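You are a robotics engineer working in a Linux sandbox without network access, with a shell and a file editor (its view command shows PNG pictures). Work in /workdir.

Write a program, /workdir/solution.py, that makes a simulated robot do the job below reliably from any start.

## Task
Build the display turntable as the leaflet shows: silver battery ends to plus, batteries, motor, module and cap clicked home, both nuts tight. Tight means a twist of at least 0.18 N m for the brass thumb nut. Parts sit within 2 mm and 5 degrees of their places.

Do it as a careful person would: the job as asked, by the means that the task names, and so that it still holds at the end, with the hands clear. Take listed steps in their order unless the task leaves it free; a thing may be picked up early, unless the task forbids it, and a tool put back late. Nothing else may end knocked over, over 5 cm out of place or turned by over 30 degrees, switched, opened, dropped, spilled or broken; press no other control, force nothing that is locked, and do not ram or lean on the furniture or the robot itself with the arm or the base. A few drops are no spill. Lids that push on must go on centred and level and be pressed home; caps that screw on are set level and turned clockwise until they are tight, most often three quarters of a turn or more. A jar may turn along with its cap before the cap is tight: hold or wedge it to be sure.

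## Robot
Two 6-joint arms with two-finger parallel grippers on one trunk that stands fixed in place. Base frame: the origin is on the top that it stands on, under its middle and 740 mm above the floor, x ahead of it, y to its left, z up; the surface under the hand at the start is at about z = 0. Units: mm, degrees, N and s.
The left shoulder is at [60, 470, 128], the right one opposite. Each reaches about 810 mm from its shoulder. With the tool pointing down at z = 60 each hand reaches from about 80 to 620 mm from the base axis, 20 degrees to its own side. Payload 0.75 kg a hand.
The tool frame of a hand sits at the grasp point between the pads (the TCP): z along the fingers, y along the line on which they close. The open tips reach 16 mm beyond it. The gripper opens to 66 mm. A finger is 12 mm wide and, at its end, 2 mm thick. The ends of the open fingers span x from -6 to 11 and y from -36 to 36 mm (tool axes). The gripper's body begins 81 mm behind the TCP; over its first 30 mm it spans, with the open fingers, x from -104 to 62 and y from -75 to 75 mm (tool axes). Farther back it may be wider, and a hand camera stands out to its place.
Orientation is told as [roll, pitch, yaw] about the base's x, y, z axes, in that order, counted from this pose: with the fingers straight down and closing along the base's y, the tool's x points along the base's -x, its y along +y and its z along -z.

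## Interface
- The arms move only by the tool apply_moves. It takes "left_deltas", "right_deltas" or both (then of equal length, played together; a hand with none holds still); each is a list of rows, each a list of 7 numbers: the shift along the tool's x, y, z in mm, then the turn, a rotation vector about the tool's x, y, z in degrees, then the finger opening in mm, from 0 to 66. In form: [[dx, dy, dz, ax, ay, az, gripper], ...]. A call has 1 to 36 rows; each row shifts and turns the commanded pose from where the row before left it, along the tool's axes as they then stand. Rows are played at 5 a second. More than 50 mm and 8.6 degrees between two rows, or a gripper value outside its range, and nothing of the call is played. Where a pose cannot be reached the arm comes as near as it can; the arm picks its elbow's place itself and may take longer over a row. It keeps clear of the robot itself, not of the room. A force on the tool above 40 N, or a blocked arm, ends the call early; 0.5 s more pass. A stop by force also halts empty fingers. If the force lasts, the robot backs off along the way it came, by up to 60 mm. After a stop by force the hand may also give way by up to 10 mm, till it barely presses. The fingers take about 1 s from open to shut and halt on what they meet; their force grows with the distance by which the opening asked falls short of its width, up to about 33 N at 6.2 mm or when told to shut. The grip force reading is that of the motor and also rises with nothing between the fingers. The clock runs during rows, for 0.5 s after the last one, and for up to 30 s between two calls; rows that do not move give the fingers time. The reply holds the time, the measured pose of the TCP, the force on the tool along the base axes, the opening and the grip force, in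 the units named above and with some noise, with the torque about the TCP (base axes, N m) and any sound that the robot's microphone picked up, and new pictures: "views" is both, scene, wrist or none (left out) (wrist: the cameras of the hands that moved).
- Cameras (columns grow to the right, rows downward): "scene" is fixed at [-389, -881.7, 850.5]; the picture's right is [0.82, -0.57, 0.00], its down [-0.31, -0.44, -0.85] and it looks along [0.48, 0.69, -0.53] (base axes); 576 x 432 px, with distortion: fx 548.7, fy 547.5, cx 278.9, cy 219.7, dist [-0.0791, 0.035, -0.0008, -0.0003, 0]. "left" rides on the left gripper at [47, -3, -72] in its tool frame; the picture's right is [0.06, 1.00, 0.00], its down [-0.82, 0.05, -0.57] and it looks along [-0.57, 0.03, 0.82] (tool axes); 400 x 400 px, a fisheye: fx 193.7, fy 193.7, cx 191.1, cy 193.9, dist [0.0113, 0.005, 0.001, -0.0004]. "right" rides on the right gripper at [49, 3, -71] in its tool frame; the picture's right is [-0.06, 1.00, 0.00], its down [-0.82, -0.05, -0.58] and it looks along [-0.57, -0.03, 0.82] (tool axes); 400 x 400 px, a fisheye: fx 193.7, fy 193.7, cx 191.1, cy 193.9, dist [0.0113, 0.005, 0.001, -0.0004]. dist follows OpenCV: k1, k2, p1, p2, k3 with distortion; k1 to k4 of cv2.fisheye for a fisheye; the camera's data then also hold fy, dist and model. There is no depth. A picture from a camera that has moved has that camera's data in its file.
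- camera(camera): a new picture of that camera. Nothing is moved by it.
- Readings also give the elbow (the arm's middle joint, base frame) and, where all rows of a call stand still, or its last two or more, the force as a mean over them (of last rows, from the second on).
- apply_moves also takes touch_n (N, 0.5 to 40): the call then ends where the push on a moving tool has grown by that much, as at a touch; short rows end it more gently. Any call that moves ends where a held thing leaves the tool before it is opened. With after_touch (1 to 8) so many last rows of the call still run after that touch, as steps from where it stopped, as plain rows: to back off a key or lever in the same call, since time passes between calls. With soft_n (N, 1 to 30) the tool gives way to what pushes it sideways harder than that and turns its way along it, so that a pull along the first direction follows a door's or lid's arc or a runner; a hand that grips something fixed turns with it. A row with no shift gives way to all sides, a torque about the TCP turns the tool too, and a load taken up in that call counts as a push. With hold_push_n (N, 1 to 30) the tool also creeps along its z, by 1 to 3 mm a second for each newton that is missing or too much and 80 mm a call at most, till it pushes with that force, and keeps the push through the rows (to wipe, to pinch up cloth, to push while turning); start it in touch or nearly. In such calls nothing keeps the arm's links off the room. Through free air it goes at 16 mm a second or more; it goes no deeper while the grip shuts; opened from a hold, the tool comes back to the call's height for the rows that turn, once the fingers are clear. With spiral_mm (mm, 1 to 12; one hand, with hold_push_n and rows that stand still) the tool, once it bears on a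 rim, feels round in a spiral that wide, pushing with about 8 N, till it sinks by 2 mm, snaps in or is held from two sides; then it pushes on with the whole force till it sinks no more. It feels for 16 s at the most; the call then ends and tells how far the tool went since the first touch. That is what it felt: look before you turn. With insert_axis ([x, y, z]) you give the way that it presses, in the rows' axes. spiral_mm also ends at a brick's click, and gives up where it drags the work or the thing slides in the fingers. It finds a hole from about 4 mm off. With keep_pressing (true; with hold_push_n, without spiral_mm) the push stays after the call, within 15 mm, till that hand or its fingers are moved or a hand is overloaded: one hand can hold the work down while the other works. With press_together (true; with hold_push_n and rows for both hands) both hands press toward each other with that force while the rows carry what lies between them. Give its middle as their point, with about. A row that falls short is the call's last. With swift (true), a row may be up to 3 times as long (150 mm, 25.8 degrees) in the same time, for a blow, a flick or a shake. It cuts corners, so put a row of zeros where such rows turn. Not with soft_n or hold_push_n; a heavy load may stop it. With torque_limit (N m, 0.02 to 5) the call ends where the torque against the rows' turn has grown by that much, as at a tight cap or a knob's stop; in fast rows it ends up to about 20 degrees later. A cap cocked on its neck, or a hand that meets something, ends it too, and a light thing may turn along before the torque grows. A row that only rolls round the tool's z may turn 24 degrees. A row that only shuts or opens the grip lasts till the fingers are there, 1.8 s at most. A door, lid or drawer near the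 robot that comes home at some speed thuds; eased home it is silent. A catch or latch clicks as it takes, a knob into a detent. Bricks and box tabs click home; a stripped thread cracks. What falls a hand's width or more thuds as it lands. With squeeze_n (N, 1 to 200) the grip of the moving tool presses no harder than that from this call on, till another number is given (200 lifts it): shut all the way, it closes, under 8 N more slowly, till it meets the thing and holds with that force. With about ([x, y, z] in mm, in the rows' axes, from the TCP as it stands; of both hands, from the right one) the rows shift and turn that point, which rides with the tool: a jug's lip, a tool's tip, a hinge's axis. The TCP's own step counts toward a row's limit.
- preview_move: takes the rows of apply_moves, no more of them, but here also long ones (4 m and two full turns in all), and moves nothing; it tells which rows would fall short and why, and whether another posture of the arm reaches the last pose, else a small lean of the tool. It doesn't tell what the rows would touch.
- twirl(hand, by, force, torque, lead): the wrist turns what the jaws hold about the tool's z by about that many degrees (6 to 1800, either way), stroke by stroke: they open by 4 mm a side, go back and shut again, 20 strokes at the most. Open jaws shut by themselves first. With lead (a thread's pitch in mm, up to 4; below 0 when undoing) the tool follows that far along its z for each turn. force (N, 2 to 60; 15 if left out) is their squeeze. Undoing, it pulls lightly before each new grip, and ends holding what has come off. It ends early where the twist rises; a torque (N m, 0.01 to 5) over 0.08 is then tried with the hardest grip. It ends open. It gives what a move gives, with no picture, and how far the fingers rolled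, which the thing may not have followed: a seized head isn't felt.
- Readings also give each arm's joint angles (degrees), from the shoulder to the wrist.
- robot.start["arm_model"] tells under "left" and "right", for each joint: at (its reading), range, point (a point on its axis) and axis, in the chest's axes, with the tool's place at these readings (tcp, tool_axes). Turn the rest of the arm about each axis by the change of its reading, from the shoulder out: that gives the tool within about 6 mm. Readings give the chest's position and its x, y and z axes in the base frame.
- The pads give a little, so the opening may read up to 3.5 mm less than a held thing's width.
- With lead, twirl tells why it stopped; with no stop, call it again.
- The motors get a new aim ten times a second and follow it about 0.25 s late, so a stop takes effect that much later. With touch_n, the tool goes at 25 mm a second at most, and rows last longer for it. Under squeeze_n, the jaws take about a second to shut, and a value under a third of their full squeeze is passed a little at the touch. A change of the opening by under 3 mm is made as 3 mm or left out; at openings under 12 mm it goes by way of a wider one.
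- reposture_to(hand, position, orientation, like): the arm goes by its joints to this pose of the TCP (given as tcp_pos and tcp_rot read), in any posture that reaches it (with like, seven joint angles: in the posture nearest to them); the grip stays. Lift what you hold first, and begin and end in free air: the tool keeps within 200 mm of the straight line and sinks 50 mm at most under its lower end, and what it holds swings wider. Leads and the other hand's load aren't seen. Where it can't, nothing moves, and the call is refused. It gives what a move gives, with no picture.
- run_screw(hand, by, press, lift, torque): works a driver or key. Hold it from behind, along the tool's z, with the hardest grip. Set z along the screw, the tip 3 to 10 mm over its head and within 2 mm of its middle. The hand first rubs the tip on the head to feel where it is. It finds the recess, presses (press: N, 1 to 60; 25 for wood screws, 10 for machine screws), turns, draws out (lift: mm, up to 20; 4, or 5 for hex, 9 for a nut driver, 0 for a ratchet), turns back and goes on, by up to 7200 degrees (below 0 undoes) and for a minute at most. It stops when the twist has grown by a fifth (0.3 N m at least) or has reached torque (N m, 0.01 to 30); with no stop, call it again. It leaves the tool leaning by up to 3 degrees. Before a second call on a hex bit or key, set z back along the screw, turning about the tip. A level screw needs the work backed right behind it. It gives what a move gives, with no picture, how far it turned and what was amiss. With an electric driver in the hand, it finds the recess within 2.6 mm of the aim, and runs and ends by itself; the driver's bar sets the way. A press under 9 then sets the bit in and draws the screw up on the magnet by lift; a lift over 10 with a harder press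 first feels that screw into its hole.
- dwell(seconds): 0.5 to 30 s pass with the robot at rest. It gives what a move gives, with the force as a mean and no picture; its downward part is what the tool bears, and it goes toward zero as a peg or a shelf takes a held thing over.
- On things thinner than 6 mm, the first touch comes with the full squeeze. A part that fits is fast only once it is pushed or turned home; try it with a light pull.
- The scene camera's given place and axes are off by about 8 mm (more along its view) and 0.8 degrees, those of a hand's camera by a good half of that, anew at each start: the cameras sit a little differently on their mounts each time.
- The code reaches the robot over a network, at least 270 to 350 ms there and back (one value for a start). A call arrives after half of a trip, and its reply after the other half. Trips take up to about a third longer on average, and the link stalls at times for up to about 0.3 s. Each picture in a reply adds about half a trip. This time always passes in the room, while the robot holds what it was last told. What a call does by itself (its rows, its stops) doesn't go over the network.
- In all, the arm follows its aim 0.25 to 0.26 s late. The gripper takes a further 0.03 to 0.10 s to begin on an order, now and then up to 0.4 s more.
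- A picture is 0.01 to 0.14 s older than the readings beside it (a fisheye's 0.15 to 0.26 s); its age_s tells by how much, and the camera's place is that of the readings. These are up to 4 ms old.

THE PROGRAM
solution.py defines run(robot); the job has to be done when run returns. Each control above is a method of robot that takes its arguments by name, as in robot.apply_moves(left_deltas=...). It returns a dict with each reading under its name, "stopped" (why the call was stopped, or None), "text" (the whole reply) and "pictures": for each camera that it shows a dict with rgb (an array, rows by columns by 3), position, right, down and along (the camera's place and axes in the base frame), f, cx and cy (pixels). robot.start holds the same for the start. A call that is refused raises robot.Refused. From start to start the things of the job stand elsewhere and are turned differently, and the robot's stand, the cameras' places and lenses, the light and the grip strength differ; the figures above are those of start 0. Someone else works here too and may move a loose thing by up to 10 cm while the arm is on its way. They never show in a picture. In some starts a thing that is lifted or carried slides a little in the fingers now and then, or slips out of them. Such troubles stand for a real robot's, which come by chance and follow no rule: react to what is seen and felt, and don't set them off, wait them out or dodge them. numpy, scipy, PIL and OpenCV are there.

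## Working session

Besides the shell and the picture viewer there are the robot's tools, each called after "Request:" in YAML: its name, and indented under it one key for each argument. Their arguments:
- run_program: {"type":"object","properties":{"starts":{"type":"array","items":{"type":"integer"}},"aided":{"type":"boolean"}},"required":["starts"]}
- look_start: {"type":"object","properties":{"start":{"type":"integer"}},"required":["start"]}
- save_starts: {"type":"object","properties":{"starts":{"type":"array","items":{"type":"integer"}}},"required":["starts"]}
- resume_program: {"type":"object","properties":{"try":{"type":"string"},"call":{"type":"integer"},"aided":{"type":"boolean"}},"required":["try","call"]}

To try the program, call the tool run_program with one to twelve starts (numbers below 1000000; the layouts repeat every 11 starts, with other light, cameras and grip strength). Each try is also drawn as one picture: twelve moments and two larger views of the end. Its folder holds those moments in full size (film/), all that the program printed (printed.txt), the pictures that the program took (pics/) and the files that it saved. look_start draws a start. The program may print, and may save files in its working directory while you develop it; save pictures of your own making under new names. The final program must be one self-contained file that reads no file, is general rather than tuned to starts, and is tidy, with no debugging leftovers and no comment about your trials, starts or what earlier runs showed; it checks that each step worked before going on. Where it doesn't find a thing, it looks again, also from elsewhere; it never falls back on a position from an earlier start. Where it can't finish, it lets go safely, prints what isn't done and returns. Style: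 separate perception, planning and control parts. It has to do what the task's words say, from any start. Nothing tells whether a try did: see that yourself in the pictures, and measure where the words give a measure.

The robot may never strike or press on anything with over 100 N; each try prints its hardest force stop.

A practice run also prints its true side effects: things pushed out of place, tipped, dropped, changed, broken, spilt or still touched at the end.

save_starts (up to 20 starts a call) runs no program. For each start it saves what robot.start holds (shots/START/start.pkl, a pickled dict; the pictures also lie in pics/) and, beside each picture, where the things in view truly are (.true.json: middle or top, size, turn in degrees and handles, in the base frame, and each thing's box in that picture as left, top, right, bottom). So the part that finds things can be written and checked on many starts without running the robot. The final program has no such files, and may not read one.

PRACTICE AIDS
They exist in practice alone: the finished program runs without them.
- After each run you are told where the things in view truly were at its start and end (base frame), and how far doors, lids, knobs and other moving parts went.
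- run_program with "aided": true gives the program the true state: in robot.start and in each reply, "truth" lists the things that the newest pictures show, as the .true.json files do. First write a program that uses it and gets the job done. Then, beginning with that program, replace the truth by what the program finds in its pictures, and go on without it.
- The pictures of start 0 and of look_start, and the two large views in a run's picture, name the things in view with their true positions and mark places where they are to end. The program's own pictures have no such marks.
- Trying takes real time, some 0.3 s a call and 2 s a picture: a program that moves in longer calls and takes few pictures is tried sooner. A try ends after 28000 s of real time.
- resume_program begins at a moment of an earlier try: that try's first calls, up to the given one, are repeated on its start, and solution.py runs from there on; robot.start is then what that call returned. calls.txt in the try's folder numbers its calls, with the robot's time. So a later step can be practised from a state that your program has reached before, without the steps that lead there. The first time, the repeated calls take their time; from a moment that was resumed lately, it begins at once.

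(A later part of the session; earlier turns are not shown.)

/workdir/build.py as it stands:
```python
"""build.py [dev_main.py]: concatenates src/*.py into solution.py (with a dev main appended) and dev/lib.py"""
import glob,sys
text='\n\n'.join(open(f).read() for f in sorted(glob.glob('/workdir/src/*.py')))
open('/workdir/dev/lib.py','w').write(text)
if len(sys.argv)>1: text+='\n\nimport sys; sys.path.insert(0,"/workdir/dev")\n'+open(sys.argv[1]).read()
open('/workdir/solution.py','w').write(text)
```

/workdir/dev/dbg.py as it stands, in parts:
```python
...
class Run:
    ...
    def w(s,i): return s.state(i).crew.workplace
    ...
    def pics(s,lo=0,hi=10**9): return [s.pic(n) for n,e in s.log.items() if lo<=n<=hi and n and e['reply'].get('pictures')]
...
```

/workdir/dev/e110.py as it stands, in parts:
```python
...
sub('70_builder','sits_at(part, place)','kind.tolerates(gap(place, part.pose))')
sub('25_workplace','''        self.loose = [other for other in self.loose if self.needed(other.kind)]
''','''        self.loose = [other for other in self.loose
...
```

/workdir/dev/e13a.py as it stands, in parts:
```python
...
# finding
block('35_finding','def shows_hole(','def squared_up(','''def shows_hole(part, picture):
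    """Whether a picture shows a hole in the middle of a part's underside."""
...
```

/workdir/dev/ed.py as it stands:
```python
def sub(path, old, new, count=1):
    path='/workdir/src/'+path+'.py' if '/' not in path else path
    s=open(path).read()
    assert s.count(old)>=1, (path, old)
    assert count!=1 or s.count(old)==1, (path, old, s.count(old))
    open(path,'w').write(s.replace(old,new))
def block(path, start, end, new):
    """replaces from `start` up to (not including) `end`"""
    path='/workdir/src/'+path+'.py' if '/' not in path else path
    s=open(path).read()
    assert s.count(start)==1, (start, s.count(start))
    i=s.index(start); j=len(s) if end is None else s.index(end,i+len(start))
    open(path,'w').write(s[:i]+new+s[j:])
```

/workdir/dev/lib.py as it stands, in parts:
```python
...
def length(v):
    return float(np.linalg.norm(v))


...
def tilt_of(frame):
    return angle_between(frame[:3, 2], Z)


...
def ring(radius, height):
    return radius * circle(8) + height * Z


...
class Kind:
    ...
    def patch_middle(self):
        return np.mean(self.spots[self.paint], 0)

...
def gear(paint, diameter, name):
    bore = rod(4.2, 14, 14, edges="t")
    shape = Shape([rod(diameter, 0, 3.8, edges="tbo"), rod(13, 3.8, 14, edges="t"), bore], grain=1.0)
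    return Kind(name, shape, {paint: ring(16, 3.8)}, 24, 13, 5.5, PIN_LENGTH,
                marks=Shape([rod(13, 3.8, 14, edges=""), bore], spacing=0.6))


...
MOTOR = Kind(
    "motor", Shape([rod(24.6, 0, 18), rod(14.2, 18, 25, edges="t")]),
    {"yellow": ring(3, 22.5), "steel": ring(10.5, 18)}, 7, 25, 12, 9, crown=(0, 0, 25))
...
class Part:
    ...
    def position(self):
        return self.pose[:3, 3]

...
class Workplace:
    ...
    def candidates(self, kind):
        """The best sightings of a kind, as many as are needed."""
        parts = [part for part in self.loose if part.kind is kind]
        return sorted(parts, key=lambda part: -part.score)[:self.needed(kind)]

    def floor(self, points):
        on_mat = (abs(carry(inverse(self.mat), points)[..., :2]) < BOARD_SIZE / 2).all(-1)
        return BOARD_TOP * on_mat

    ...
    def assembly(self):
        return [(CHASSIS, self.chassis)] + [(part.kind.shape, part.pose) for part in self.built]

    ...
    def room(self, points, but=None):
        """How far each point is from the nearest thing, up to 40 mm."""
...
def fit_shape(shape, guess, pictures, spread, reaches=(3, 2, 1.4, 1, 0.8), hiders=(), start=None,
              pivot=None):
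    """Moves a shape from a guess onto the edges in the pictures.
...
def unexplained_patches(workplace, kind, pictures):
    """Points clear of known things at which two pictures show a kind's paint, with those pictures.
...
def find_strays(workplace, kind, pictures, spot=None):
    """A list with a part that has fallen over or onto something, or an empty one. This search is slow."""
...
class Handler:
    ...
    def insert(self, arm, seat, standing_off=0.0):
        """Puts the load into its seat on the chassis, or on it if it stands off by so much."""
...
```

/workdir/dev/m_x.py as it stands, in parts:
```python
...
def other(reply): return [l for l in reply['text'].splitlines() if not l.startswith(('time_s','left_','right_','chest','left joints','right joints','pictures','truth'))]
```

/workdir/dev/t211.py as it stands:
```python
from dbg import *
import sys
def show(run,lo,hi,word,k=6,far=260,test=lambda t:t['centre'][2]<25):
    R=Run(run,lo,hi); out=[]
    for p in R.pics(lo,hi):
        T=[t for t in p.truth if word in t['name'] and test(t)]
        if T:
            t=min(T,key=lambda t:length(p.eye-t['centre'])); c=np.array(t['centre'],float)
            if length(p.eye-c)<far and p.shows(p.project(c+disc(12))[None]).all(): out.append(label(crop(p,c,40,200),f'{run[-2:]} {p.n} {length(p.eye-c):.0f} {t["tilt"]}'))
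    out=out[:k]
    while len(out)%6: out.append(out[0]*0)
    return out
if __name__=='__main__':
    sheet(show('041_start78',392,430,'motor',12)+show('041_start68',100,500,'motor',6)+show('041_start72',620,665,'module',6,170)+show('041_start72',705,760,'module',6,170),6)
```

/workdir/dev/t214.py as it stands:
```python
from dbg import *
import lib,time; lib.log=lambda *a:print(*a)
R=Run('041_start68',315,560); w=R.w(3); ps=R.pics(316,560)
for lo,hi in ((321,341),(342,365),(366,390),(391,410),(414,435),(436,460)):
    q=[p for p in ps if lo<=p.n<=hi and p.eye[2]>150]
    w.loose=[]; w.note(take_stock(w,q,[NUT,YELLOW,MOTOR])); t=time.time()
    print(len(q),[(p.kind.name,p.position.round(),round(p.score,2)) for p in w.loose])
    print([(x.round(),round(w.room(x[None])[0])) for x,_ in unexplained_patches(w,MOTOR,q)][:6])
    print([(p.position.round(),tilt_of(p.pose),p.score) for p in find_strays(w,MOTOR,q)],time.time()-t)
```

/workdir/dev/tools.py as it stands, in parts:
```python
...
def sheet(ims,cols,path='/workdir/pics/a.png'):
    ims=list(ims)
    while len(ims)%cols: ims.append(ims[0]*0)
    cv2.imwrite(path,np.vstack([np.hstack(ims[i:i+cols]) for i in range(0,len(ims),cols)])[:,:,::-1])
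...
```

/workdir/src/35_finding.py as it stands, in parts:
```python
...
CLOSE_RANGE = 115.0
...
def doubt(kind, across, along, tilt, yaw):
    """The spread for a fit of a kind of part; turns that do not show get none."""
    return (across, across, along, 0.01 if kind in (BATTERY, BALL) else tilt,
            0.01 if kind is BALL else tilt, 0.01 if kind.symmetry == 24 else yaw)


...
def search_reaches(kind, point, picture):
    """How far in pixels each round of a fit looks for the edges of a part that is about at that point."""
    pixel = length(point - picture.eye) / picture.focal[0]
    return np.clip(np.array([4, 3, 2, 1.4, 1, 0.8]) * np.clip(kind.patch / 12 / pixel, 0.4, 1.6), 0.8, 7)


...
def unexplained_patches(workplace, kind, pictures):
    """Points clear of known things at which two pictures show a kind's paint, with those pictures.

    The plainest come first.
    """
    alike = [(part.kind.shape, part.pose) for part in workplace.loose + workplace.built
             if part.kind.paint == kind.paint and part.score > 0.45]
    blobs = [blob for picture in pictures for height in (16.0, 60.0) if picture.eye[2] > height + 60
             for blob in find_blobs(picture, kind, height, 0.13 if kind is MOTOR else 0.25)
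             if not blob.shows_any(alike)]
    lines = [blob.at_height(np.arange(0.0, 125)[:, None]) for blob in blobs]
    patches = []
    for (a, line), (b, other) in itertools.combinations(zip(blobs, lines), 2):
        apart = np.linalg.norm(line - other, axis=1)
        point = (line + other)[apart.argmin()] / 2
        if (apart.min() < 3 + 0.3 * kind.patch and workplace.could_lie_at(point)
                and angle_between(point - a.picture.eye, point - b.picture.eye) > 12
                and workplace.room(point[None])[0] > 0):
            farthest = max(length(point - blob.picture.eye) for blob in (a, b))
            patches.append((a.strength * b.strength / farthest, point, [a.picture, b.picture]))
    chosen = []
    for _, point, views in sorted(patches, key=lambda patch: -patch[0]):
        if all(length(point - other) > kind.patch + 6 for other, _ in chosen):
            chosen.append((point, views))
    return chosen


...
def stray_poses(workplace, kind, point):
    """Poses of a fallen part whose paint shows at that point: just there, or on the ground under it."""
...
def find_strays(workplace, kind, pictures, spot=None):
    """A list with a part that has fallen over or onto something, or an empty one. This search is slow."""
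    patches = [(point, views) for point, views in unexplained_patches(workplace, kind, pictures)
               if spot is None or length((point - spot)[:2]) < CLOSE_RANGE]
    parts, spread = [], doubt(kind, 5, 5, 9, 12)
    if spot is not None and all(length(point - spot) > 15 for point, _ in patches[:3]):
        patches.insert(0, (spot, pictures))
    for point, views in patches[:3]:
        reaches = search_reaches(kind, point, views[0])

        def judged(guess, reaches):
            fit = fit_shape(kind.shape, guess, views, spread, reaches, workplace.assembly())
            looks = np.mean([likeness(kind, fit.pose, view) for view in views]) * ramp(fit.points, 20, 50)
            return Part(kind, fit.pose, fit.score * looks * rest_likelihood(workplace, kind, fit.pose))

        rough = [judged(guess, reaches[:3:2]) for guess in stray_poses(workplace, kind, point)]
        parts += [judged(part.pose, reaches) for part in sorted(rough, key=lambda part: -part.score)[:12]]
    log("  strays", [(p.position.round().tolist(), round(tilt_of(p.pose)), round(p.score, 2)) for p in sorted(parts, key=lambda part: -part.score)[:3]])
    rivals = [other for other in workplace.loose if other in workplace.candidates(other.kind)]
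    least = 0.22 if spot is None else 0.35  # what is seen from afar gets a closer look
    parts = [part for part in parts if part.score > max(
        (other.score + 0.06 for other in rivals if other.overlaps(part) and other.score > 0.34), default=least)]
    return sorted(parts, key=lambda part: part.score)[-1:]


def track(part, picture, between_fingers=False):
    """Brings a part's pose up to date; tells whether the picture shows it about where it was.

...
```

```bash
cd /workdir; cat src/20_kit.py; grep -n "def paint" -B2 -A40 src/30_perception.py
```

```text
# =====================================================================================
# The kit: its parts, their places as the leaflet shows them, and the workplace
# =====================================================================================

BOARD_TOP = 10.0
BOARD_SIZE = np.array([300.0, 800.0])
DECK = 19.0
POST_TOP = 68.0
STUD_TOP = 83.0
STUDS = [(-58.0, 78.0), (58.0, -78.0)]
HOLDERS = [(18.0, 61.1), (-20.0, 61.1)]
SOCKET = (54.0, 19.8)
MOTOR_RING = (-36.2, -10.0)
SHAFTS = {"white": (-28.45, -40.05, 39.0), "yellow": (-1.0, -54.55, 44.0),
          "blue": (18.0, -30.0, 49.0), "red": (0.0, 0.0, 54.0)}
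PIN_LENGTH = 16.0


def chassis_shape():
    paint = DECK + 0.15
    solids = [box((150.3, 190.4), 13, 18.2, edges="tsbo"),
              box((22.6, 36.3), paint, paint, SOCKET, "t"),
              box((18.6, 32.3), paint, paint, SOCKET, "t"),
              rod(8.9, paint, paint, (SOCKET[0], SOCKET[1] - 8.1), "t"),
              rod(32, DECK, DECK + 8.3, MOTOR_RING, "")]
    for x, y in HOLDERS:
        solids += [box((8.7, 8.7), paint, paint, (x, 26.6), "t"),
                   box((12.8, 52), DECK, 22.6, (x, y), "")]
        solids += [box((14.6, 3), DECK, 35, (x, y + end), "tso") for end in (27.8, -27.8)]
        solids += [box((21, 6.3), DECK, 30.2, (x, y + end), "") for end in (18, -18)]
    for x, y, top in SHAFTS.values():
        solids += [rod(8.8, DECK, top, (x, y)), rod(4, top, top + PIN_LENGTH, (x, y), "")]
    for x, y in itertools.product((58, -58), (78, -78)):
        solids.append(rod(11.75, DECK, POST_TOP, (x, y), "ts"))
    solids += [rod(6, POST_TOP, STUD_TOP, at, "") for at in STUDS]
    return Shape(solids, spacing=2.5, swell=0.001)


CHASSIS = chassis_shape()

PLATE_TOP = POST_TOP + 4
SEATS = 51.3 * circle(12)[[3, 7, 11], :2]
PLATE_HOLES = [(78.0, 58.0), (-78.0, -58.0)]


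def plate_shape():
    solids = [box((190, 150), 0, 3, edges="tbo", clear=True), rod(40, 3, 14.5, edges="tb"),
              rod(16, 14.5, 14.5, edges="t")]
    solids += [rod(19.6, 3, 6, at, "t") for at in SEATS] + [rod(14, 6, 6, at, "t") for at in SEATS]
    return Shape(solids, spacing=2.5)


def ring(radius, height):
    return radius * circle(8) + height * Z


@dataclass(frozen=True, eq=False)
class Kind:
    """A kind of part. Its frame stands at the middle of its underside."""
    name: str
    shape: Shape
    spots: dict           # points of it by their paint; it is searched for by the first paint
    patch: float          # radius of the patch of that paint
    width: float          # between the jaws
    tips: float           # height of the fingertips when it is gripped
    guide: float          # height over its seat at which it meets what it goes on
    overhang: float = 0   # how much higher than that the shaft stands which it goes over
    length: float = 0     # along x, if it is long and so has only four sides to be gripped by
    symmetry: int = 24    # in so many turns it fits its seat
    waist: float = 0      # height of the middle of its body, if that looks the same upside down
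    crown: tuple = None   # where it is pressed, if it has to click home
    marks: Shape = None   # what shows more sharply between the jaws than its outline
    post: Shape = None    # what it goes on, in its seat's frame, if that has to be sighted by itself

    @property
    def paint(self):
        return next(iter(self.spots))

    @property
    def patch_middle(self):
        return np.mean(self.spots[self.paint], 0)

    @property
    def clicks(self):
        return self.crown is not None

    @property
    def is_round(self):
        return self.symmetry > 1

    @property
    def grip_turns(self):
        return 4 if self.length else 24

    @property
    def radius(self):
        return np.linalg.norm(self.shape.skin[:, :2], axis=1).max()

    @property
    def is_large(self):
        return self.radius > 50

    @property
    def viewing_distance(self):
        return 120 if self.is_large else 70

    @property
    def height(self):
        return self.shape.skin[:, 2].max()

    def tolerates(self, error):
        """Whether it counts as seated if pictures show it off its seat by that six-vector."""
        limits = {"ball": (5, 5, 5, 180), "nut": (3.5, 1.5, 10, 15)}
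        across, below, above, angle = limits.get(self.name, (2.5, 3, 3, 6))
        turned = tilt_of(nudge(error)) if self.is_round else length(error[3:])
        return abs(error[:2]).max() < across and -below < error[2] < above and turned < angle

    def tipped(self, tilt, yaw):
        """Its pose on the ground with its middle over the origin, its side at that yaw tipped toward x."""
        frame = pitch(tilt) @ spin(-yaw) @ shift(0, 0, -self.height / 2)
        return moved(frame, -carry(frame, self.shape.skin)[:, 2].min() * Z)

    def face(self, closing):
        """The normal of the faces on which jaws bear that close along about that direction of its frame."""
        return unit(closing * (abs(closing) == abs(closing).max() if self.length else X + Y))

    def span(self, grip):
        """Its width between the jaws of a hand at that pose in its frame."""
        return self.length if self.length and abs(grip[0, 1]) > 0.7 else self.width


def gear(paint, diameter, name):
    bore = rod(4.2, 14, 14, edges="t")
    shape = Shape([rod(diameter, 0, 3.8, edges="tbo"), rod(13, 3.8, 14, edges="t"), bore], grain=1.0)
    return Kind(name, shape, {paint: ring(16, 3.8)}, 24, 13, 5.5, PIN_LENGTH,
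                marks=Shape([rod(13, 3.8, 14, edges=""), bore], spacing=0.6))


RED_SHAFT = [rod(13.6, 3.6, 31), rod(11, 31, 48.7, edges=""), rod(5, 48.7, 58, edges="ts")]
SQUARE_SHAFT = Shape([box((8.8, 8.8), 31, 48.7, edges="ts"), RED_SHAFT[-1]])
STUD = Shape([rod(11.75, POST_TOP - PLATE_TOP, POST_TOP - PLATE_TOP, edges="t"),
              rod(6, 0, STUD_TOP - PLATE_TOP, edges="ts")], spacing=0.6)
SQUARE_HOLE = Shape([rod(34.3, 5, 16.5, edges=""), box((10.1, 10.1), 16.5, 16.5, edges="t")], spacing=0.6)

BATTERY = Kind(
    "battery", LaidShape(Shape([rod(14, -24.3, 8.8), rod(14, 8.8, 24.4, edges="ts")]), 7),
    {"green": [(-18, 0, 7), (-8, 0, 7), (2, 0, 7)], "pale": [(15, 0, 7), (19, 0, 7)]},
    10, 14, 3.6, 8, length=49.5, symmetry=1, crown=(0, 0, 14))
MODULE = Kind(
    "module", Shape([box((31.7, 17.7), 0, 14.6), rod(9.9, 14.6, 17.5, (8, 0), "t")]),
    {"teal": [(x, y, 12) for x in (-10, -3) for y in (-4, 4)], "pale": [(8, 0, 17.5)]},
    13, 18, 4.5, 7, length=32, symmetry=1, waist=7.3, crown=(-7, 0, 14.6))
MOTOR = Kind(
    "motor", Shape([rod(24.6, 0, 18), rod(14.2, 18, 25, edges="t")]),
    {"yellow": ring(3, 22.5), "steel": ring(10.5, 18)}, 7, 25, 12, 9, crown=(0, 0, 25))
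WHITE = gear("pale", 47.8, "white gear")
YELLOW = gear("yellow", 47.5, "yellow gear")
BLUE = gear("blue", 49.35, "blue gear")
RED = Kind(
    "red gear", Shape([rod(56.6, 0, 3.6, edges="tbo"), *RED_SHAFT], grain=0.5),
    {"red": ring(19, 3.6)}, 28, 14, 15, PIN_LENGTH, marks=Shape(RED_SHAFT, spacing=0.6))
PLATE = Kind(
    "top plate", plate_shape(), {"black": ring(14, 14.5)}, 20, 40, 4.5, 15,
    overhang=29, symmetry=1)
NUT = Kind(
    "nut", Shape([rod(25.5, 4.2, 13), rod(14, 0, 4.2, edges="sb"),
                  rod(6.6, 13, 13, edges="t"), rod(6.6, 0, 0, edges="b")]),
    {"yellow": ring(10, 13)}, 13, 26, 4.0, STUD_TOP - PLATE_TOP, waist=8.6, post=STUD)
BALL = Kind(
    "ball", Shape([Solid("ball", 0, 0, 1.75, 12.25, (10.5, 10.5), "")]),
    {"pale": ring(2, 7)}, 5.5, 14, 3.8, 4)
PLATTER = Kind(
    "platter", Shape([rod(139.7, 0, 5, edges="tbo"), rod(131.8, 5, 5, edges="t"),
                      rod(119.6, 5, 5, edges="t"), rod(34.3, 5, 16.5, edges="t"),
                      SQUARE_HOLE.solids[1]], spacing=2.0),
    {"black": ring(42, 5), "pale": ring(63, 5)}, 60, 34, 6.5, 18, overhang=9, symmetry=4)
CAP = Kind("cap", Shape([rod(21, 0, 13.5)]), {"pale": ring(5, 13.5)}, 11, 22, 4.0, 10,
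           crown=(0, 0, 13.5))

PLATE_SEAT = shift(0, 0, PLATE_TOP - 3) @ spin(-90)
LEAFLET = [
    *((BATTERY, shift(x, y, 23.2) @ spin(-90)) for x, y in HOLDERS),
    (MODULE, shift(*SOCKET, DECK) @ spin(-90)),
    (MOTOR, shift(*MOTOR_RING, DECK)),
    *((kind, shift(x, y, top + 1))
      for kind, (x, y, top) in zip((WHITE, YELLOW, BLUE, RED), SHAFTS.values())),
    (PLATE, PLATE_SEAT),
    *((NUT, shift(x, y, PLATE_TOP)) for x, y in STUDS),
    *((BALL, PLATE_SEAT @ shift(x, y, 3)) for x, y in SEATS),
    (PLATTER, shift(0, 0, PLATE_TOP + 14)),
    (CAP, shift(0, 0, PLATE_TOP + 30.5)),
]
84-        return points, np.float32(self.project(points))
85-
86:    def paint(self, name, pixels):
87-        """How much these pixels, given in rows, look like a paint: from 0 to 1."""
88-        if name == "steel":  # it mirrors its surroundings, none of which is brass
89-            return 1 - self.paint("yellow", pixels)
90-        rgb = cv2.remap(self.rgb, np.float32(pixels), None, cv2.INTER_LINEAR).astype(np.float32)
91-        tone = np.log(rgb + 4) - np.float32(self.calibration.mat_tone)
92-        hue = (tone[..., 0] - tone[..., 1]) + 1j * (tone[..., 2] - tone[..., 1])
93-        if name in HUES:
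94-            full, least = HUES[name]
95-            share = (hue - GREY) / (full - GREY) * (1 + 0.5 * ramp(np.median(rgb, -1), 215, 245))
96-            unclipped = ramp(rgb.min(-1), 228, 205)
97-            return ramp(share.real, least, least + 0.15) * ramp(abs(np.angle(share)), 0.52, 0.32) * unclipped
98-        share = hue / WOOD
99-        grey = ramp(share.real, 0.07, 0.18) * ramp(share.real, 0.8, 0.5) * ramp(abs(share.imag), 0.3, 0.18)
100-        if name == "black":
101-            return grey * ramp(tone.mean(-1), 0.0, -0.3) * ramp(share.imag, -0.03, 0.05)
102-        return np.maximum(grey * ramp(tone.mean(-1), -1.0, -0.65), ramp(rgb.min(-1), 215, 240))
103-
104-    def glare(self, pixels):
105-        return ramp(cv2.remap(self.rgb, np.float32(pixels), None, cv2.INTER_LINEAR)[..., :2].min(-1), 230, 245)
106-
107-    def grey(self, points):
108-        return cv2.remap(self.rgb, np.float32(self.project(points))[None], None, cv2.INTER_LINEAR).mean(-1)
109-
110-    def shows(self, pixels):
111-        return cv2.remap(self.clear, np.float32(pixels), None, cv2.INTER_NEAREST) > 0
112-
113-    def slopes(self, blur):
114-        """Gradients of the linear light, and the gain that turns them into grey levels."""
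115-        if blur not in self._slopes:
116-            light = cv2.GaussianBlur((self.rgb.astype(np.float32) / 255) ** 2.2, (0, 0), blur)
117-            level = cv2.GaussianBlur(light, (0, 0), 1.0).mean(2) + 0.005
118-            self._slopes[blur] = (cv2.Scharr(light, -1, 1, 0) / 32, cv2.Scharr(light, -1, 0, 1) / 32,
119-                                  255 / 2.2 * level ** (1 / 2.2 - 1) * np.hypot(1, blur - 0.5))
120-        return self._slopes[blur]
121-
122-    def edges_near(self, pixels, normals, reach, blur):
123-        """For each pixel, how far along its normal an edge lies, and how sure that is."""
124-        steps = np.arange(-int(5 * max(reach, 1)), int(5 * max(reach, 1)) + 1) * 0.5
125-        line = np.float32(pixels[:, None] + steps[:, None] * normals[:, None])
126-        dx, dy, gain = (cv2.remap(layer, line, None, cv2.INTER_CUBIC) for layer in self.slopes(blur))
```

```bash
cd /workdir; grep -n "LOST\|TROUBLE\|SURVEY\|strays\|inspect" runs/043_start87/out.txt | sed -n 1,60p | cut -c1-260; cat dev/troubles.py | head -30; cd dev; cat > t230.py <<'E'
from t211 import *
sheet(show('043_start87',170,420,'motor',18,260,lambda t:True),6)
E
python3 t230.py
```

```text
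3:SURVEY 16 [('platter', [384.0, -281.0, 10.0], np.float64(0.79)), ('red gear', [354.0, -401.0, 11.0], np.float64(0.67)), ('blue gear', [167.0, -275.0, 9.0], np.float64(0.74)), ('top plate', [358.0, 352.0, 9.0], np.float64(0.7)), ('white gear', [262.0, -382.0,
5:  inspect left [('battery', [372.3, 205.9, 8.9], 0, np.float64(0.51)), ('ball', [437.1, 223.9, 9.8], 0, np.float64(0.54))]
6:  strays [([372.0, 206.0, 9.0], 1, np.float64(0.57)), ([372.0, 206.0, 9.0], 1, np.float64(0.57)), ([372.0, 206.0, 9.0], 3, np.float64(0.57))]
40:  inspect left [('battery', [206.1, 161.7, 8.1], 0, np.float64(0.45)), ('module', [155.0, 197.0, 5.2], 25, np.float64(0.65)), ('ball', [267.1, 99.4, 10.1], 0, np.float64(0.6)), ('ball', [229.4, 104.3, 11.2], 0, np.float64(0.49))]
41:  strays [([208.0, 160.0, 8.0], 0, np.float64(0.66)), ([207.0, 160.0, 8.0], 2, np.float64(0.65)), ([207.0, 160.0, 8.0], 1, np.float64(0.65))]
77:  inspect left [('module', [154.7, 197.4, 6.8], 24, np.float64(0.62))]
113:  inspect left [('motor', [306.0, 153.1, 8.7], 0, np.float64(0.59)), ('ball', [228.7, 106.3, 10.2], 0, np.float64(0.58)), ('ball', [266.9, 100.4, 11.3], 0, np.float64(0.54))]
127:TROUBLE the left arm stopped: stopped in row 7 (left hand): the held thing left the tool; the commanded pose is now the measured one
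128:LOST motor [304.59  96.42 128.64] [ -6.36 137.64   0.29]
129:  strays [([325.0, 96.0, 21.0], 92, np.float64(0.13)), ([323.0, 100.0, 39.0], 103, np.float64(0.13)), ([283.0, 99.0, 29.0], 112, np.float64(0.13))]
130:SURVEY 17 [('platter', [384.0, -281.0, 11.0], np.float64(0.81)), ('red gear', [353.0, -400.0, 10.0], np.float64(0.75)), ('blue gear', [167.0, -275.0, 10.0], np.float64(0.7)), ('top plate', [358.0, 352.0, 10.0], np.float64(0.68)), ('white gear', [261.0, -38
131:  strays [([319.0, -75.0, 29.0], 77, np.float64(0.27)), ([319.0, -75.0, 27.0], 77, np.float64(0.26)), ([320.0, -77.0, 26.0], 72, np.float64(0.26))]
132:  inspect right []
133:  strays [([289.0, -85.0, 32.0], 83, np.float64(0.13)), ([301.0, -92.0, 42.0], 171, np.float64(0.12)), ([307.0, -89.0, 62.0], 169, np.float64(0.11))]
134:TROUBLE the motor is not where it was seen
135:SURVEY 20 [('platter', [384.0, -281.0, 11.0], np.float64(0.76)), ('red gear', [353.0, -401.0, 10.0], np.float64(0.73)), ('blue gear', [167.0, -275.0, 10.0], np.float64(0.7)), ('top plate', [357.0, 352.0, 10.0], np.float64(0.65)), ('white gear', [261.0, -38
136:  strays []
137:SURVEY 21 [('platter', [384.0, -281.0, 11.0], np.float64(0.8)), ('red gear', [353.0, -400.0, 10.0], np.float64(0.69)), ('blue gear', [167.0, -275.0, 10.0], np.float64(0.69)), ('top plate', [356.0, 351.0, 11.0], np.float64(0.71)), ('white gear', [261.0, -38
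138:  strays [([324.0, -82.0, 43.0], 93, np.float64(0.27)), ([324.0, -81.0, 33.0], 82, np.float64(0.27)), ([324.0, -81.0, 33.0], 82, np.float64(0.27))]
139:  inspect right []
140:  strays [([287.0, -75.0, 40.0], 127, np.float64(0.16)), ([327.0, -87.0, 50.0], 104, np.float64(0.13)), ([327.0, -92.0, 58.0], 123, np.float64(0.13))]
141:TROUBLE the motor is not where it was seen
142:SURVEY 16 [('platter', [384.0, -280.0, 10.0], np.float64(0.8)), ('red gear', [354.0, -401.0, 11.0], np.float64(0.67)), ('blue gear', [167.0, -275.0, 9.0], np.float64(0.73)), ('top plate', [358.0, 352.0, 9.0], np.float64(0.66)), ('white gear', [261.0, -383.
143:  strays [([303.0, -117.0, 36.0], 140, np.float64(0.34)), ([301.0, -115.0, 38.0], 139, np.float64(0.3)), ([294.0, -111.0, 26.0], 76, np.float64(0.26))]
144:  inspect right []
145:  strays [([299.0, -95.0, 31.0], 164, np.float64(0.09)), ([306.0, -79.0, 25.0], 115, np.float64(0.09)), ([299.0, -95.0, 30.0], 169, np.float64(0.08))]
146:TROUBLE the motor is not where it was seen
147:SURVEY 17 [('platter', [384.0, -281.0, 11.0], np.float64(0.81)), ('red gear', [353.0, -400.0, 11.0], np.float64(0.75)), ('blue gear', [165.0, -280.0, -0.0], np.float64(0.68)), ('top plate', [357.0, 351.0, 10.0], np.float64(0.63)), ('white gear', [261.0, -3
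148:  strays [([330.0, -87.0, 18.0], 70, np.float64(0.32)), ([315.0, -74.0, 50.0], 93, np.float64(0.26)), ([321.0, -82.0, 23.0], 48, np.float64(0.25))]
149:  inspect right []
150:  strays [([297.0, -85.0, 30.0], 146, np.float64(0.14)), ([297.0, -80.0, 12.0], 44, np.float64(0.11)), ([299.0, -79.0, 10.0], 40, np.float64(0.11))]
151:TROUBLE the motor is not where it was seen
152:SURVEY 20 [('platter', [384.0, -281.0, 10.0], np.float64(0.79)), ('red gear', [353.0, -401.0, 10.0], np.float64(0.73)), ('blue gear', [167.0, -275.0, 10.0], np.float64(0.69)), ('top plate', [358.0, 352.0, 10.0], np.float64(0.63)), ('white gear', [262.0, -3
153:  strays []
154:SURVEY 21 [('platter', [384.0, -280.0, 10.0], np.float64(0.81)), ('red gear', [353.0, -400.0, 10.0], np.float64(0.68)), ('blue gear', [167.0, -275.0, 9.0], np.float64(0.69)), ('top plate', [358.0, 352.0, 8.0], np.float64(0.66)), ('white gear', [261.0, -383
155:  strays [([323.0, -80.0, 44.0], 92, np.float64(0.28)), ([320.0, -75.0, 47.0], 91, np.float64(0.27)), ([324.0, -82.0, 30.0], 78, np.float64(0.27))]
156:  inspect right [('nut', [191.9, -124.5, 10.3], 0, np.float64(0.45))]
157:  strays [([307.0, -83.0, 58.0], 152, np.float64(0.13)), ([286.0, -74.0, 45.0], 114, np.float64(0.13)), ([327.0, -92.0, 61.0], 122, np.float64(0.12))]
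158:TROUBLE the motor is not where it was seen
159:SURVEY 16 [('platter', [384.0, -280.0, 10.0], np.float64(0.79)), ('red gear', [353.0, -400.0, 11.0], np.float64(0.68)), ('blue gear', [167.0, -275.0, 9.0], np.float64(0.71)), ('top plate', [358.0, 352.0, 8.0], np.float64(0.64)), ('white gear', [261.0, -383
160:  strays [([326.0, -105.0, 22.0], 76, np.float64(0.27)), ([290.0, -85.0, 35.0], 114, np.float64(0.26)), ([328.0, -103.0, 24.0], 75, np.float64(0.25))]
161:  inspect right []
162:  strays [([288.0, -87.0, 35.0], 83, np.float64(0.15)), ([288.0, -87.0, 36.0], 84, np.float64(0.14)), ([287.0, -89.0, 38.0], 86, np.float64(0.14))]
163:TROUBLE the motor is not where it was seen
164:SURVEY 17 [('platter', [384.0, -281.0, 11.0], np.float64(0.8)), ('red gear', [353.0, -400.0, 10.0], np.float64(0.75)), ('blue gear', [167.0, -275.0, 10.0], np.float64(0.69)), ('top plate', [357.0, 351.0, 10.0], np.float64(0.65)), ('white gear', [261.0, -38
165:  strays [([327.0, -85.0, 26.0], 74, np.float64(0.25)), ([327.0, -86.0, 26.0], 74, np.float64(0.25)), ([326.0, -84.0, 28.0], 75, np.float64(0.25))]
166:  inspect right []
167:  strays [([323.0, -91.0, 6.0], 47, np.float64(0.15)), ([319.0, -87.0, 48.0], 149, np.float64(0.13)), ([296.0, -84.0, 55.0], 136, np.float64(0.1))]
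168:TROUBLE the motor is not where it was seen
169:SURVEY 20 [('platter', [384.0, -281.0, 10.0], np.float64(0.76)), ('red gear', [353.0, -401.0, 10.0], np.float64(0.72)), ('blue gear', [165.0, -280.0, -1.0], np.float64(0.69)), ('top plate', [358.0, 353.0, 9.0], np.float64(0.65)), ('white gear', [261.0, -38
170:  strays []
171:SURVEY 21 [('platter', [384.0, -281.0, 11.0], np.float64(0.81)), ('red gear', [353.0, -400.0, 11.0], np.float64(0.68)), ('blue gear', [167.0, -275.0, 10.0], np.float64(0.7)), ('top plate', [358.0, 352.0, 8.0], np.float64(0.67)), ('white gear', [261.0, -383
172:  strays [([323.0, -80.0, 44.0], 92, np.float64(0.28)), ([324.0, -81.0, 33.0], 81, np.float64(0.27)), ([322.0, -80.0, 44.0], 92, np.float64(0.27))]
173:  inspect right [('yellow gear', [181.3, -131.7, 10.8], 0, np.float64(0.52))]
174:  strays [([308.0, -84.0, 61.0], 147, np.float64(0.13)), ([291.0, -67.0, 36.0], 99, np.float64(0.12)), ([286.0, -79.0, 51.0], 112, np.float64(0.12))]
175:TROUBLE the motor is not where it was seen
176:SURVEY 16 [('platter', [384.0, -280.0, 10.0], np.float64(0.79)), ('red gear', [353.0, -401.0, 11.0], np.float64(0.68)), ('blue gear', [167.0, -275.0, 9.0], np.float64(0.72)), ('top plate', [358.0, 352.0, 9.0], np.float64(0.66)), ('white gear', [261.0, -383
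177:  strays []
178:SURVEY 17 [('platter', [384.0, -281.0, 11.0], np.float64(0.8)), ('red gear', [353.0, -400.0, 10.0], np.float64(0.74)), ('blue gear', [167.0, -275.0, 10.0], np.float64(0.69)), ('top plate', [357.0, 352.0, 10.0], np.float64(0.64)), ('white gear', [262.0, -38
179:  strays [([321.0, -77.0, 27.0], 73, np.float64(0.27)), ([316.0, -73.0, 39.0], 83, np.float64(0.25)), ([306.0, -87.0, 45.0], 143, np.float64(0.24))]
import glob,sys
for f in sorted(glob.glob(f'/workdir/runs/{sys.argv[1]}*/out.txt')):
    s='';k='';last=''
    for l in open(f):
        if l.startswith('STEP'): k=' '.join(l.split()[1:3])
        x=None
        if 'SLID' in l: x='slid'
        if l.startswith(('LOST','TROUBLE','NOT SEATED')): x=l.strip().replace('TROUBLE','T')[:70]
        if '!!' in l: x=l.strip()[:50]+' '+l.strip().split(']')[-2][-24:]
        if x and k+x!=last and len(s)<900: s+=f'\n    {k}: {x}'; last=k+x
    print(f.split('/')[-2],s)
```

View /workdir/pics/a.png

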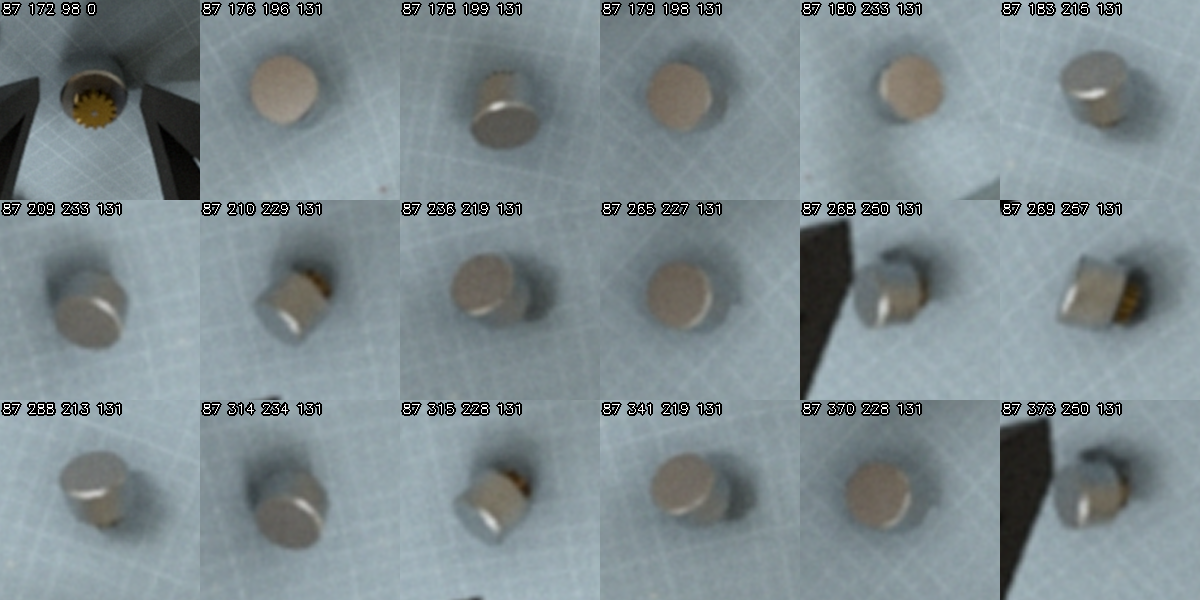

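```bash
cd /workdir/dev; cat > t231.py <<'E'
from dbg import *
import lib,time,dataclasses; lib.log=lambda *a:print(*a)
R=Run('043_start87',170,420); w=R.w(3); ps=R.pics(170,420)
print([(p.n,p.side[0],int(p.eye[2])) for p in ps])
T=[t for t in ps[5].truth if 'motor' in t['name']]; print(T)
print([(p.kind.name,p.position.round().tolist(),round(p.score,2)) for p in w.loose])
BODY=dataclasses.replace(MOTOR,spots={"pale":ring(10.5,9)},patch=12)
w.loose=[p for p in w.loose if p.kind is not MOTOR]
for lo,hi in ((176,178),(179,200),(205,228),(229,255)):
    q=[p for p in ps if lo<=p.n<=hi and p.eye[2]>150]
    print(lo,hi,len(q))
    for k in (MOTOR,BODY):
        print('  ',[(x.round().tolist(),round(w.room(x[None])[0])) for x,_ in unexplained_patches(w,k,q)][:8])
E
python3 t231.py
```

```text
[(172, 'l', 103), (174, 'l', 103), (175, 'l', 132), (176, 'l', 195), (178, 'l', 211), (179, 'l', 205), (180, 'l', 211), (181, 'l', 241), (182, 'l', 233), (183, 'l', 237), (184, 'l', 238), (186, 'l', 232), (187, 'l', 238), (188, 'l', 240), (190, 'l', 226), (191, 'l', 228), (192, 'l', 220), (194, 'r', 236), (195, 'r', 239), (196, 'r', 236), (198, 'r', 237), (199, 'r', 227), (200, 'r', 226), (202, 'r', 228), (203, 'r', 196), (204, 'r', 182), (207, 'l', 193), (208, 'l', 237), (209, 'l', 238), (210, 'l', 241), (211, 'l', 237), (212, 'l', 239), (214, 'l', 225), (215, 'l', 230), (216, 'l', 229), (217, 'l', 219), (219, 'r', 240), (221, 'r', 238), (222, 'r', 235), (223, 'r', 237), (224, 'r', 235), (226, 'r', 238), (228, 'r', 238), (230, 'r', 227), (231, 'r', 226), (233, 'r', 228), (235, 'l', 236), (236, 'l', 236), (237, 'l', 238), (238, 'l', 234), (239, 'l', 238), (240, 'l', 241), (241, 'l', 209), (243, 'l', 210), (245, 'l', 231), (246, 'l', 228), (247, 'l', 219), (249, 'r', 237), (250, 'r', 235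), (251, 'r', 236), (252, 'r', 239), (253, 'r', 236), (254, 'r', 236), (256, 'r', 237), (257, 'r', 227), (258, 'r', 225), (260, 'r', 228), (261, 'r', 210), (262, 'r', 195), (264, 'l', 237), (265, 'l', 234), (266, 'l', 236), (267, 'l', 239), (268, 'l', 238), (269, 'l', 240), (270, 'l', 237), (271, 'l', 238), (273, 'l', 239), (275, 'r', 237), (276, 'r', 236), (277, 'r', 236), (278, 'r', 239), (279, 'r', 235), (280, 'r', 237), (282, 'r', 238), (283, 'r', 203), (284, 'r', 191), (286, 'l', 241), (287, 'l', 232), (288, 'l', 236), (289, 'l', 238), (291, 'l', 232), (292, 'l', 238), (293, 'l', 240), (295, 'l', 226), (296, 'l', 228), (297, 'l', 220), (299, 'r', 238), (300, 'r', 239), (301, 'r', 236), (303, 'r', 236), (304, 'r', 227), (305, 'r', 226), (307, 'r', 227), (308, 'r', 186), (309, 'r', 175), (312, 'l', 193), (313, 'l', 238), (314, 'l', 238), (315, 'l', 240), (316, 'l', 237), (317, 'l', 239), (319, 'l', 226), (320, 'l', 230), (321, 'l', 228), (322, 'l', 220), (324, 'r', 239), (326, 'r', 237), (327, 'r', 234), (328, 'r', 237), (329, 'r', 236), (331, 'r', 237), (333, 'r', 239), (335, 'r', 226), (336, 'r', 225), (338, 'r', 228), (340, 'l', 237), (341, 'l', 236), (342, 'l', 237), (343, 'l', 234), (344, 'l', 237), (345, 'l', 240), (346, 'l', 208), (348, 'l', 210), (350, 'l', 230), (351, 'l', 228), (352, 'l', 219), (354, 'r', 237), (355, 'r', 235), (356, 'r', 236), (357, 'r', 239), (358, 'r', 238), (359, 'r', 236), (361, 'r', 237), (362, 'r', 227), (363, 'r', 226), (365, 'r', 228), (366, 'r', 211), (367, 'r', 197), (369, 'l', 236), (370, 'l', 235), (371, 'l', 236), (372, 'l', 239), (373, 'l', 237), (374, 'l', 240), (375, 'l', 236), (376, 'l', 239), (378, 'l', 239), (380, 'r', 236), (381, 'r', 236), (382, 'r', 236), (383, 'r', 238), (384, 'r', 235), (385, 'r', 236), (387, 'r', 237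), (388, 'r', 189), (389, 'r', 180), (391, 'l', 241), (392, 'l', 233), (393, 'l', 236), (394, 'l', 238), (396, 'l', 232), (397, 'l', 238), (398, 'l', 240), (400, 'l', 227), (401, 'l', 228), (402, 'l', 219), (404, 'r', 237), (405, 'r', 239), (406, 'r', 236), (408, 'r', 238), (409, 'r', 227), (410, 'r', 226), (412, 'r', 228), (413, 'r', 193), (414, 'r', 183), (417, 'l', 193), (418, 'l', 238), (419, 'l', 238), (420, 'l', 241)]
[{'name': 'round motor', 'centre': [339.0, 177.0, 23.0], 'size': [26.0, 26.0, 24.0], 'yaw': -99.0, 'tilt': 131, 'foot_top_z': [1.0, 44.0]}]
[('platter', [384.0, -281.0, 10.0], np.float64(0.79)), ('red gear', [354.0, -401.0, 11.0], np.float64(0.67)), ('blue gear', [167.0, -275.0, 9.0], np.float64(0.74)), ('top plate', [358.0, 352.0, 9.0], np.float64(0.7)), ('white gear', [262.0, -382.0, 10.0], np.float64(0.66)), ('nut', [240.0, -262.0, 11.0], np.float64(0.77)), ('yellow gear', [178.0, -132.0, 10.0], np.float64(0.72)), ('nut', [162.0, 31.0, 9.0], np.float64(0.68)), ('motor', [306.0, 152.0, 10.0], np.float64(0.65)), ('cap', [429.0, -415.0, 9.0], np.float64(0.79)), ('ball', [437.0, 224.0, 10.0], np.float64(0.54)), ('ball', [267.0, 99.0, 10.0], np.float64(0.6)), ('ball', [229.0, 104.0, 11.0], np.float64(0.49))]
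176 178 2
   []
   [([333.0, 175.0, 21.0], 40), ([309.0, 36.0, 24.0], 6), ([264.0, 45.0, 88.0], 12)]
179 200 18
   [([304.0, -93.0, 40.0], 1)]
   [([330.0, 171.0, 30.0], 40), ([336.0, 174.0, 11.0], 40), ([159.0, 22.0, 12.0], 1), ([224.0, 31.0, 120.0], 40), ([350.0, 30.0, 31.0], 12), ([308.0, 35.0, 3.0], 10), ([312.0, 44.0, 20.0], 2), ([243.0, 43.0, 19.0], 1)]
205 228 17
   []
   [([337.0, 173.0, 18.0], 40), ([346.0, 383.0, 122.0], 40), ([286.0, -5.0, 72.0], 35), ([268.0, 44.0, 24.0], 6), ([233.0, 78.0, 67.0], 39), ([251.0, -74.0, 19.0], 1), ([45.0, 85.0, 93.0], 40), ([301.0, -22.0, 59.0], 18)]
229 255 20
   [([304.0, -92.0, 41.0], 2)]
   [([332.0, 173.0, 28.0], 40), ([290.0, -48.0, 82.0], 23), ([258.0, -146.0, 49.0], 22), ([288.0, 1.0, 44.0], 7), ([345.0, 47.0, 30.0], 9), ([269.0, 44.0, 22.0], 4), ([272.0, -120.0, 18.0], 0), ([257.0, 46.0, 56.0], 4)]
```

```bash
cd /workdir; cat src/00_head.py; cat dev/ed.py; python3 - <<'E'
import sys; sys.path.insert(0,'dev')
from ed import *
sub('20_kit','''WHITE = gear("pale"''','''MOTOR_BODY = replace(MOTOR, spots={"pale": ring(10.5, 9)}, patch=12)  # all that may show of a fallen motor
WHITE = gear("pale"''')
sub('25_workplace','''    def floor(self, points):''','''    def for_sure(self):
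        """The workplace without the doubtful sightings."""
        sure = copy(self)
        sure.loose = [part for part in self.loose if part.score > 0.45 and part in self.candidates(part.kind)]
        return sure

    def floor(self, points):''')
sub('35_finding','''             if part.kind.paint == kind.paint and part.score > 0.45]''','''             if part.kind.paint == kind.paint]''')
sub('35_finding','''                and workplace.room(point[None])[0] > 0):''','''                and workplace.room(point[None])[0] > 0.3 * kind.patch_middle[2]):''')
block('35_finding','''    patches = [(point, views) for point, views in unexplained_patches(workplace, kind, pictures)''','''        reaches = search_reaches(kind, point, views[0])''','''    rivals = [other for other in workplace.loose if other in workplace.candidates(other.kind)]
    workplace, leads, parts = workplace.for_sure(), [], []
    for guise, count in ((MOTOR, 2), (MOTOR_BODY, 2)) if kind is MOTOR else ((kind, 3),):
        leads += [(guise, point, views) for point, views in unexplained_patches(workplace, guise, pictures)
                  if spot is None or length((point - spot)[:2]) < CLOSE_RANGE][:count]
    if spot is not None and all(length(point - spot) > 15 for _, point, _ in leads):
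        leads.append((kind, spot, pictures))
    for guise, point, views in leads:
''')
sub('35_finding','''fit_shape(kind.shape, guess, views, spread, reaches, workplace.assembly())''','''fit_shape(kind.shape, guess, views, doubt(kind, 5, 5, 9, 12), reaches, workplace.assembly())''')
sub('35_finding','''stray_poses(workplace, kind, point)]''','''stray_poses(workplace, guise, point)]''')
sub('35_finding','''    rivals = [other for other in workplace.loose if other in workplace.candidates(other.kind)]
    least =''','''    least =''')
E
sed -n '/^def find_strays/,/^def track/p' src/35_finding.py
```

```text
"""Builds the display turntable.

The file has five parts: geometry, the kit and its workplace, perception, planning and control.
"""

import copy
import itertools
from contextlib import suppress
from dataclasses import dataclass
from functools import cached_property, lru_cache

import cv2
import numpy as np
from scipy.spatial.transform import Rotation


class Trouble(Exception):
    """A step did not work out."""


class Misfit(Trouble):
    """A part and its seat do not meet; the chassis may not be where it was."""


class Stopped(Trouble):
    """The robot ended a move early."""
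def sub(path, old, new, count=1):
    path='/workdir/src/'+path+'.py' if '/' not in path else path
    s=open(path).read()
    assert s.count(old)>=1, (path, old)
    assert count!=1 or s.count(old)==1, (path, old, s.count(old))
    open(path,'w').write(s.replace(old,new))
def block(path, start, end, new):
    """replaces from `start` up to (not including) `end`"""
    path='/workdir/src/'+path+'.py' if '/' not in path else path
    s=open(path).read()
    assert s.count(start)==1, (start, s.count(start))
    i=s.index(start); j=len(s) if end is None else s.index(end,i+len(start))
    open(path,'w').write(s[:i]+new+s[j:])
def find_strays(workplace, kind, pictures, spot=None):
    """A list with a part that has fallen over or onto something, or an empty one. This search is slow."""
    rivals = [other for other in workplace.loose if other in workplace.candidates(other.kind)]
    workplace, leads, parts = workplace.for_sure(), [], []
    for guise, count in ((MOTOR, 2), (MOTOR_BODY, 2)) if kind is MOTOR else ((kind, 3),):
        leads += [(guise, point, views) for point, views in unexplained_patches(workplace, guise, pictures)
                  if spot is None or length((point - spot)[:2]) < CLOSE_RANGE][:count]
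    if spot is not None and all(length(point - spot) > 15 for _, point, _ in leads):
        leads.append((kind, spot, pictures))
    for guise, point, views in leads:
        reaches = search_reaches(kind, point, views[0])

        def judged(guess, reaches):
            fit = fit_shape(kind.shape, guess, views, doubt(kind, 5, 5, 9, 12), reaches, workplace.assembly())
            looks = np.mean([likeness(kind, fit.pose, view) for view in views]) * ramp(fit.points, 20, 50)
            return Part(kind, fit.pose, fit.score * looks * rest_likelihood(workplace, kind, fit.pose))

        rough = [judged(guess, reaches[:3:2]) for guess in stray_poses(workplace, guise, point)]
        parts += [judged(part.pose, reaches) for part in sorted(rough, key=lambda part: -part.score)[:12]]
    log("  strays", [(p.position.round().tolist(), round(tilt_of(p.pose)), round(p.score, 2)) for p in sorted(parts, key=lambda part: -part.score)[:3]])
    least = 0.22 if spot is None else 0.35  # what is seen from afar gets a closer look
    parts = [part for part in parts if part.score > max(
        (other.score + 0.06 for other in rivals if other.overlaps(part) and other.score > 0.34), default=least)]
    return sorted(parts, key=lambda part: part.score)[-1:]


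def track(part, picture, between_fingers=False):
```

```bash
cd /workdir; grep -n "copy" src/*.py | head; python3 - <<'E'
import sys; sys.path.insert(0,'dev')
from ed import *
sub('25_workplace','sure = copy(self)','sure = copy.copy(self)')
sub('00_head','from dataclasses import dataclass','from dataclasses import dataclass, replace')
E
python3 build.py dev/m_full.py; cd dev; cat > t232.py <<'E'
from dbg import *
import lib,time,dataclasses; lib.log=lambda *a:print(*a)
R=Run('043_start87',170,285); w=R.w(3); ps=R.pics(170,285)
w.loose=[p for p in w.loose if p.kind is not MOTOR]
for lo,hi,spot in ((176,179,np.array([304.,96,10])),(180,204,None),(207,233,None),(235,262,None)):
    q=[p for p in ps if lo<=p.n<=hi and p.eye[2]>150]; t=time.time()
    print([(p.position.round(),round(tilt_of(p.pose)),p.score) for p in find_strays(w,MOTOR,q,spot)],time.time()-t)
E
python3 t232.py > a.out & python3 t214.py > b.out; wait; cat a.out b.out | cut -c1-250
```

```text
src/00_head.py:6:import copy
src/25_workplace.py:69:        sure = copy(self)
src/30_perception.py:36:        view = copy.copy(self)
src/60_crew.py:51:        for side in (-np.copysign(1, roll), np.copysign(1, roll)):
  strays [([329.0, 170.0, 29.0], 131, np.float64(0.44)), ([329.0, 171.0, 29.0], 135, np.float64(0.42)), ([328.0, 169.0, 34.0], 162, np.float64(0.34))]
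[(array([329., 170.,  29.]), 131, np.float64(0.4438731549868111))] 6.56690526008606
  strays [([329.0, 171.0, 29.0], 129, np.float64(0.51)), ([329.0, 171.0, 29.0], 129, np.float64(0.51)), ([329.0, 171.0, 29.0], 130, np.float64(0.51))]
[(array([329., 171.,  29.]), 129, np.float64(0.5118688832207088))] 15.504336833953857
  strays [([329.0, 170.0, 29.0], 128, np.float64(0.49)), ([329.0, 170.0, 29.0], 128, np.float64(0.49)), ([329.0, 170.0, 29.0], 128, np.float64(0.49))]
[(array([329., 170.,  29.]), 128, np.float64(0.49365909425096616))] 26.03382682800293
  strays [([330.0, 170.0, 30.0], 136, np.float64(0.48)), ([330.0, 170.0, 30.0], 136, np.float64(0.48)), ([330.0, 170.0, 30.0], 136, np.float64(0.48))]
[(array([330., 170.,  30.]), 136, np.float64(0.48196170190717336))] 18.395060062408447
14 [('yellow gear', array([ 210., -133.,   10.]), np.float64(0.8)), ('nut', array([204.,  74.,   3.]), np.float64(0.62)), ('nut', array([ 203., -210.,    6.]), np.float64(0.62))]
[(array([178., 207.,  16.]), 40)]
  strays [([208.0, 202.0, 8.0], 92, np.float64(0.37)), ([208.0, 202.0, 8.0], 92, np.float64(0.37)), ([183.0, 202.0, 8.0], 88, np.float64(0.36))]
[(array([208., 202.,   8.]), 91.64827504325666, np.float64(0.3692873489943664))] 8.711373805999756
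18 [('yellow gear', array([ 210., -132.,   10.]), np.float64(0.74)), ('nut', array([ 203., -211.,    6.]), np.float64(0.6)), ('nut', array([205.,  72.,   7.]), np.float64(0.54))]
[(array([178., 206.,  12.]), 40)]
  strays [([265.0, -199.0, 32.0], 133, np.float64(0.35)), ([265.0, -199.0, 32.0], 133, np.float64(0.33)), ([257.0, -203.0, 32.0], 136, np.float64(0.33))]
[(array([ 265., -199.,   32.]), 132.8591081117391, np.float64(0.35116096998006063))] 15.51555585861206
18 [('yellow gear', array([ 209., -132.,   10.]), np.float64(0.79)), ('nut', array([ 203., -210.,    6.]), np.float64(0.61)), ('nut', array([204.,  73.,   3.]), np.float64(0.5))]
[(array([177., 205.,   7.]), 40)]
  strays [([262.0, -220.0, 40.0], 138, np.float64(0.33)), ([262.0, -219.0, 39.0], 143, np.float64(0.33)), ([208.0, 203.0, 11.0], 89, np.float64(0.33))]
[(array([ 262., -220.,   40.]), 137.9814216779798, np.float64(0.3331475226370549))] 17.534769773483276
15 [('yellow gear', array([ 209., -133.,   10.]), np.float64(0.8)), ('nut', array([ 202., -210.,    5.]), np.float64(0.63)), ('nut', array([204.,  74.,   4.]), np.float64(0.61))]
[]
  strays [([193.0, 200.0, 27.0], 167, np.float64(0.36)), ([193.0, 200.0, 27.0], 167, np.float64(0.35)), ([192.0, 200.0, 27.0], 167, np.float64(0.34))]
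[(array([193., 200.,  27.]), 166.7285923949258, np.float64(0.36274236416166344))] 9.326866388320923
15 [('yellow gear', array([ 210., -132.,   10.]), np.float64(0.78)), ('nut', array([205.,  73.,   5.]), np.float64(0.52)), ('nut', array([ 203., -209.,    8.]), np.float64(0.39))]
[(array([178., 208.,  15.]), 40), (array([177., 206.,   0.]), 40)]
  strays [([208.0, 202.0, 8.0], 91, np.float64(0.35)), ([208.0, 202.0, 8.0], 91, np.float64(0.35)), ([183.0, 203.0, 8.0], 89, np.float64(0.34))]
[(array([208., 202.,   8.]), 90.90067495340756, np.float64(0.35070754404728366))] 9.712712526321411
19 [('yellow gear', array([ 209., -132.,   10.]), np.float64(0.8)), ('nut', array([ 202., -210.,    6.]), np.float64(0.63)), ('nut', array([205.,  72.,   8.]), np.float64(0.53))]
[(array([178., 206.,  12.]), 40)]
  strays [([183.0, 203.0, 12.0], 88, np.float64(0.33)), ([196.0, 215.0, 7.0], 93, np.float64(0.31)), ([201.0, 201.0, 13.0], 95, np.float64(0.3))]
[(array([183., 203.,  12.]), 88.40291239611236, np.float64(0.32819376051654847))] 13.917786121368408
```

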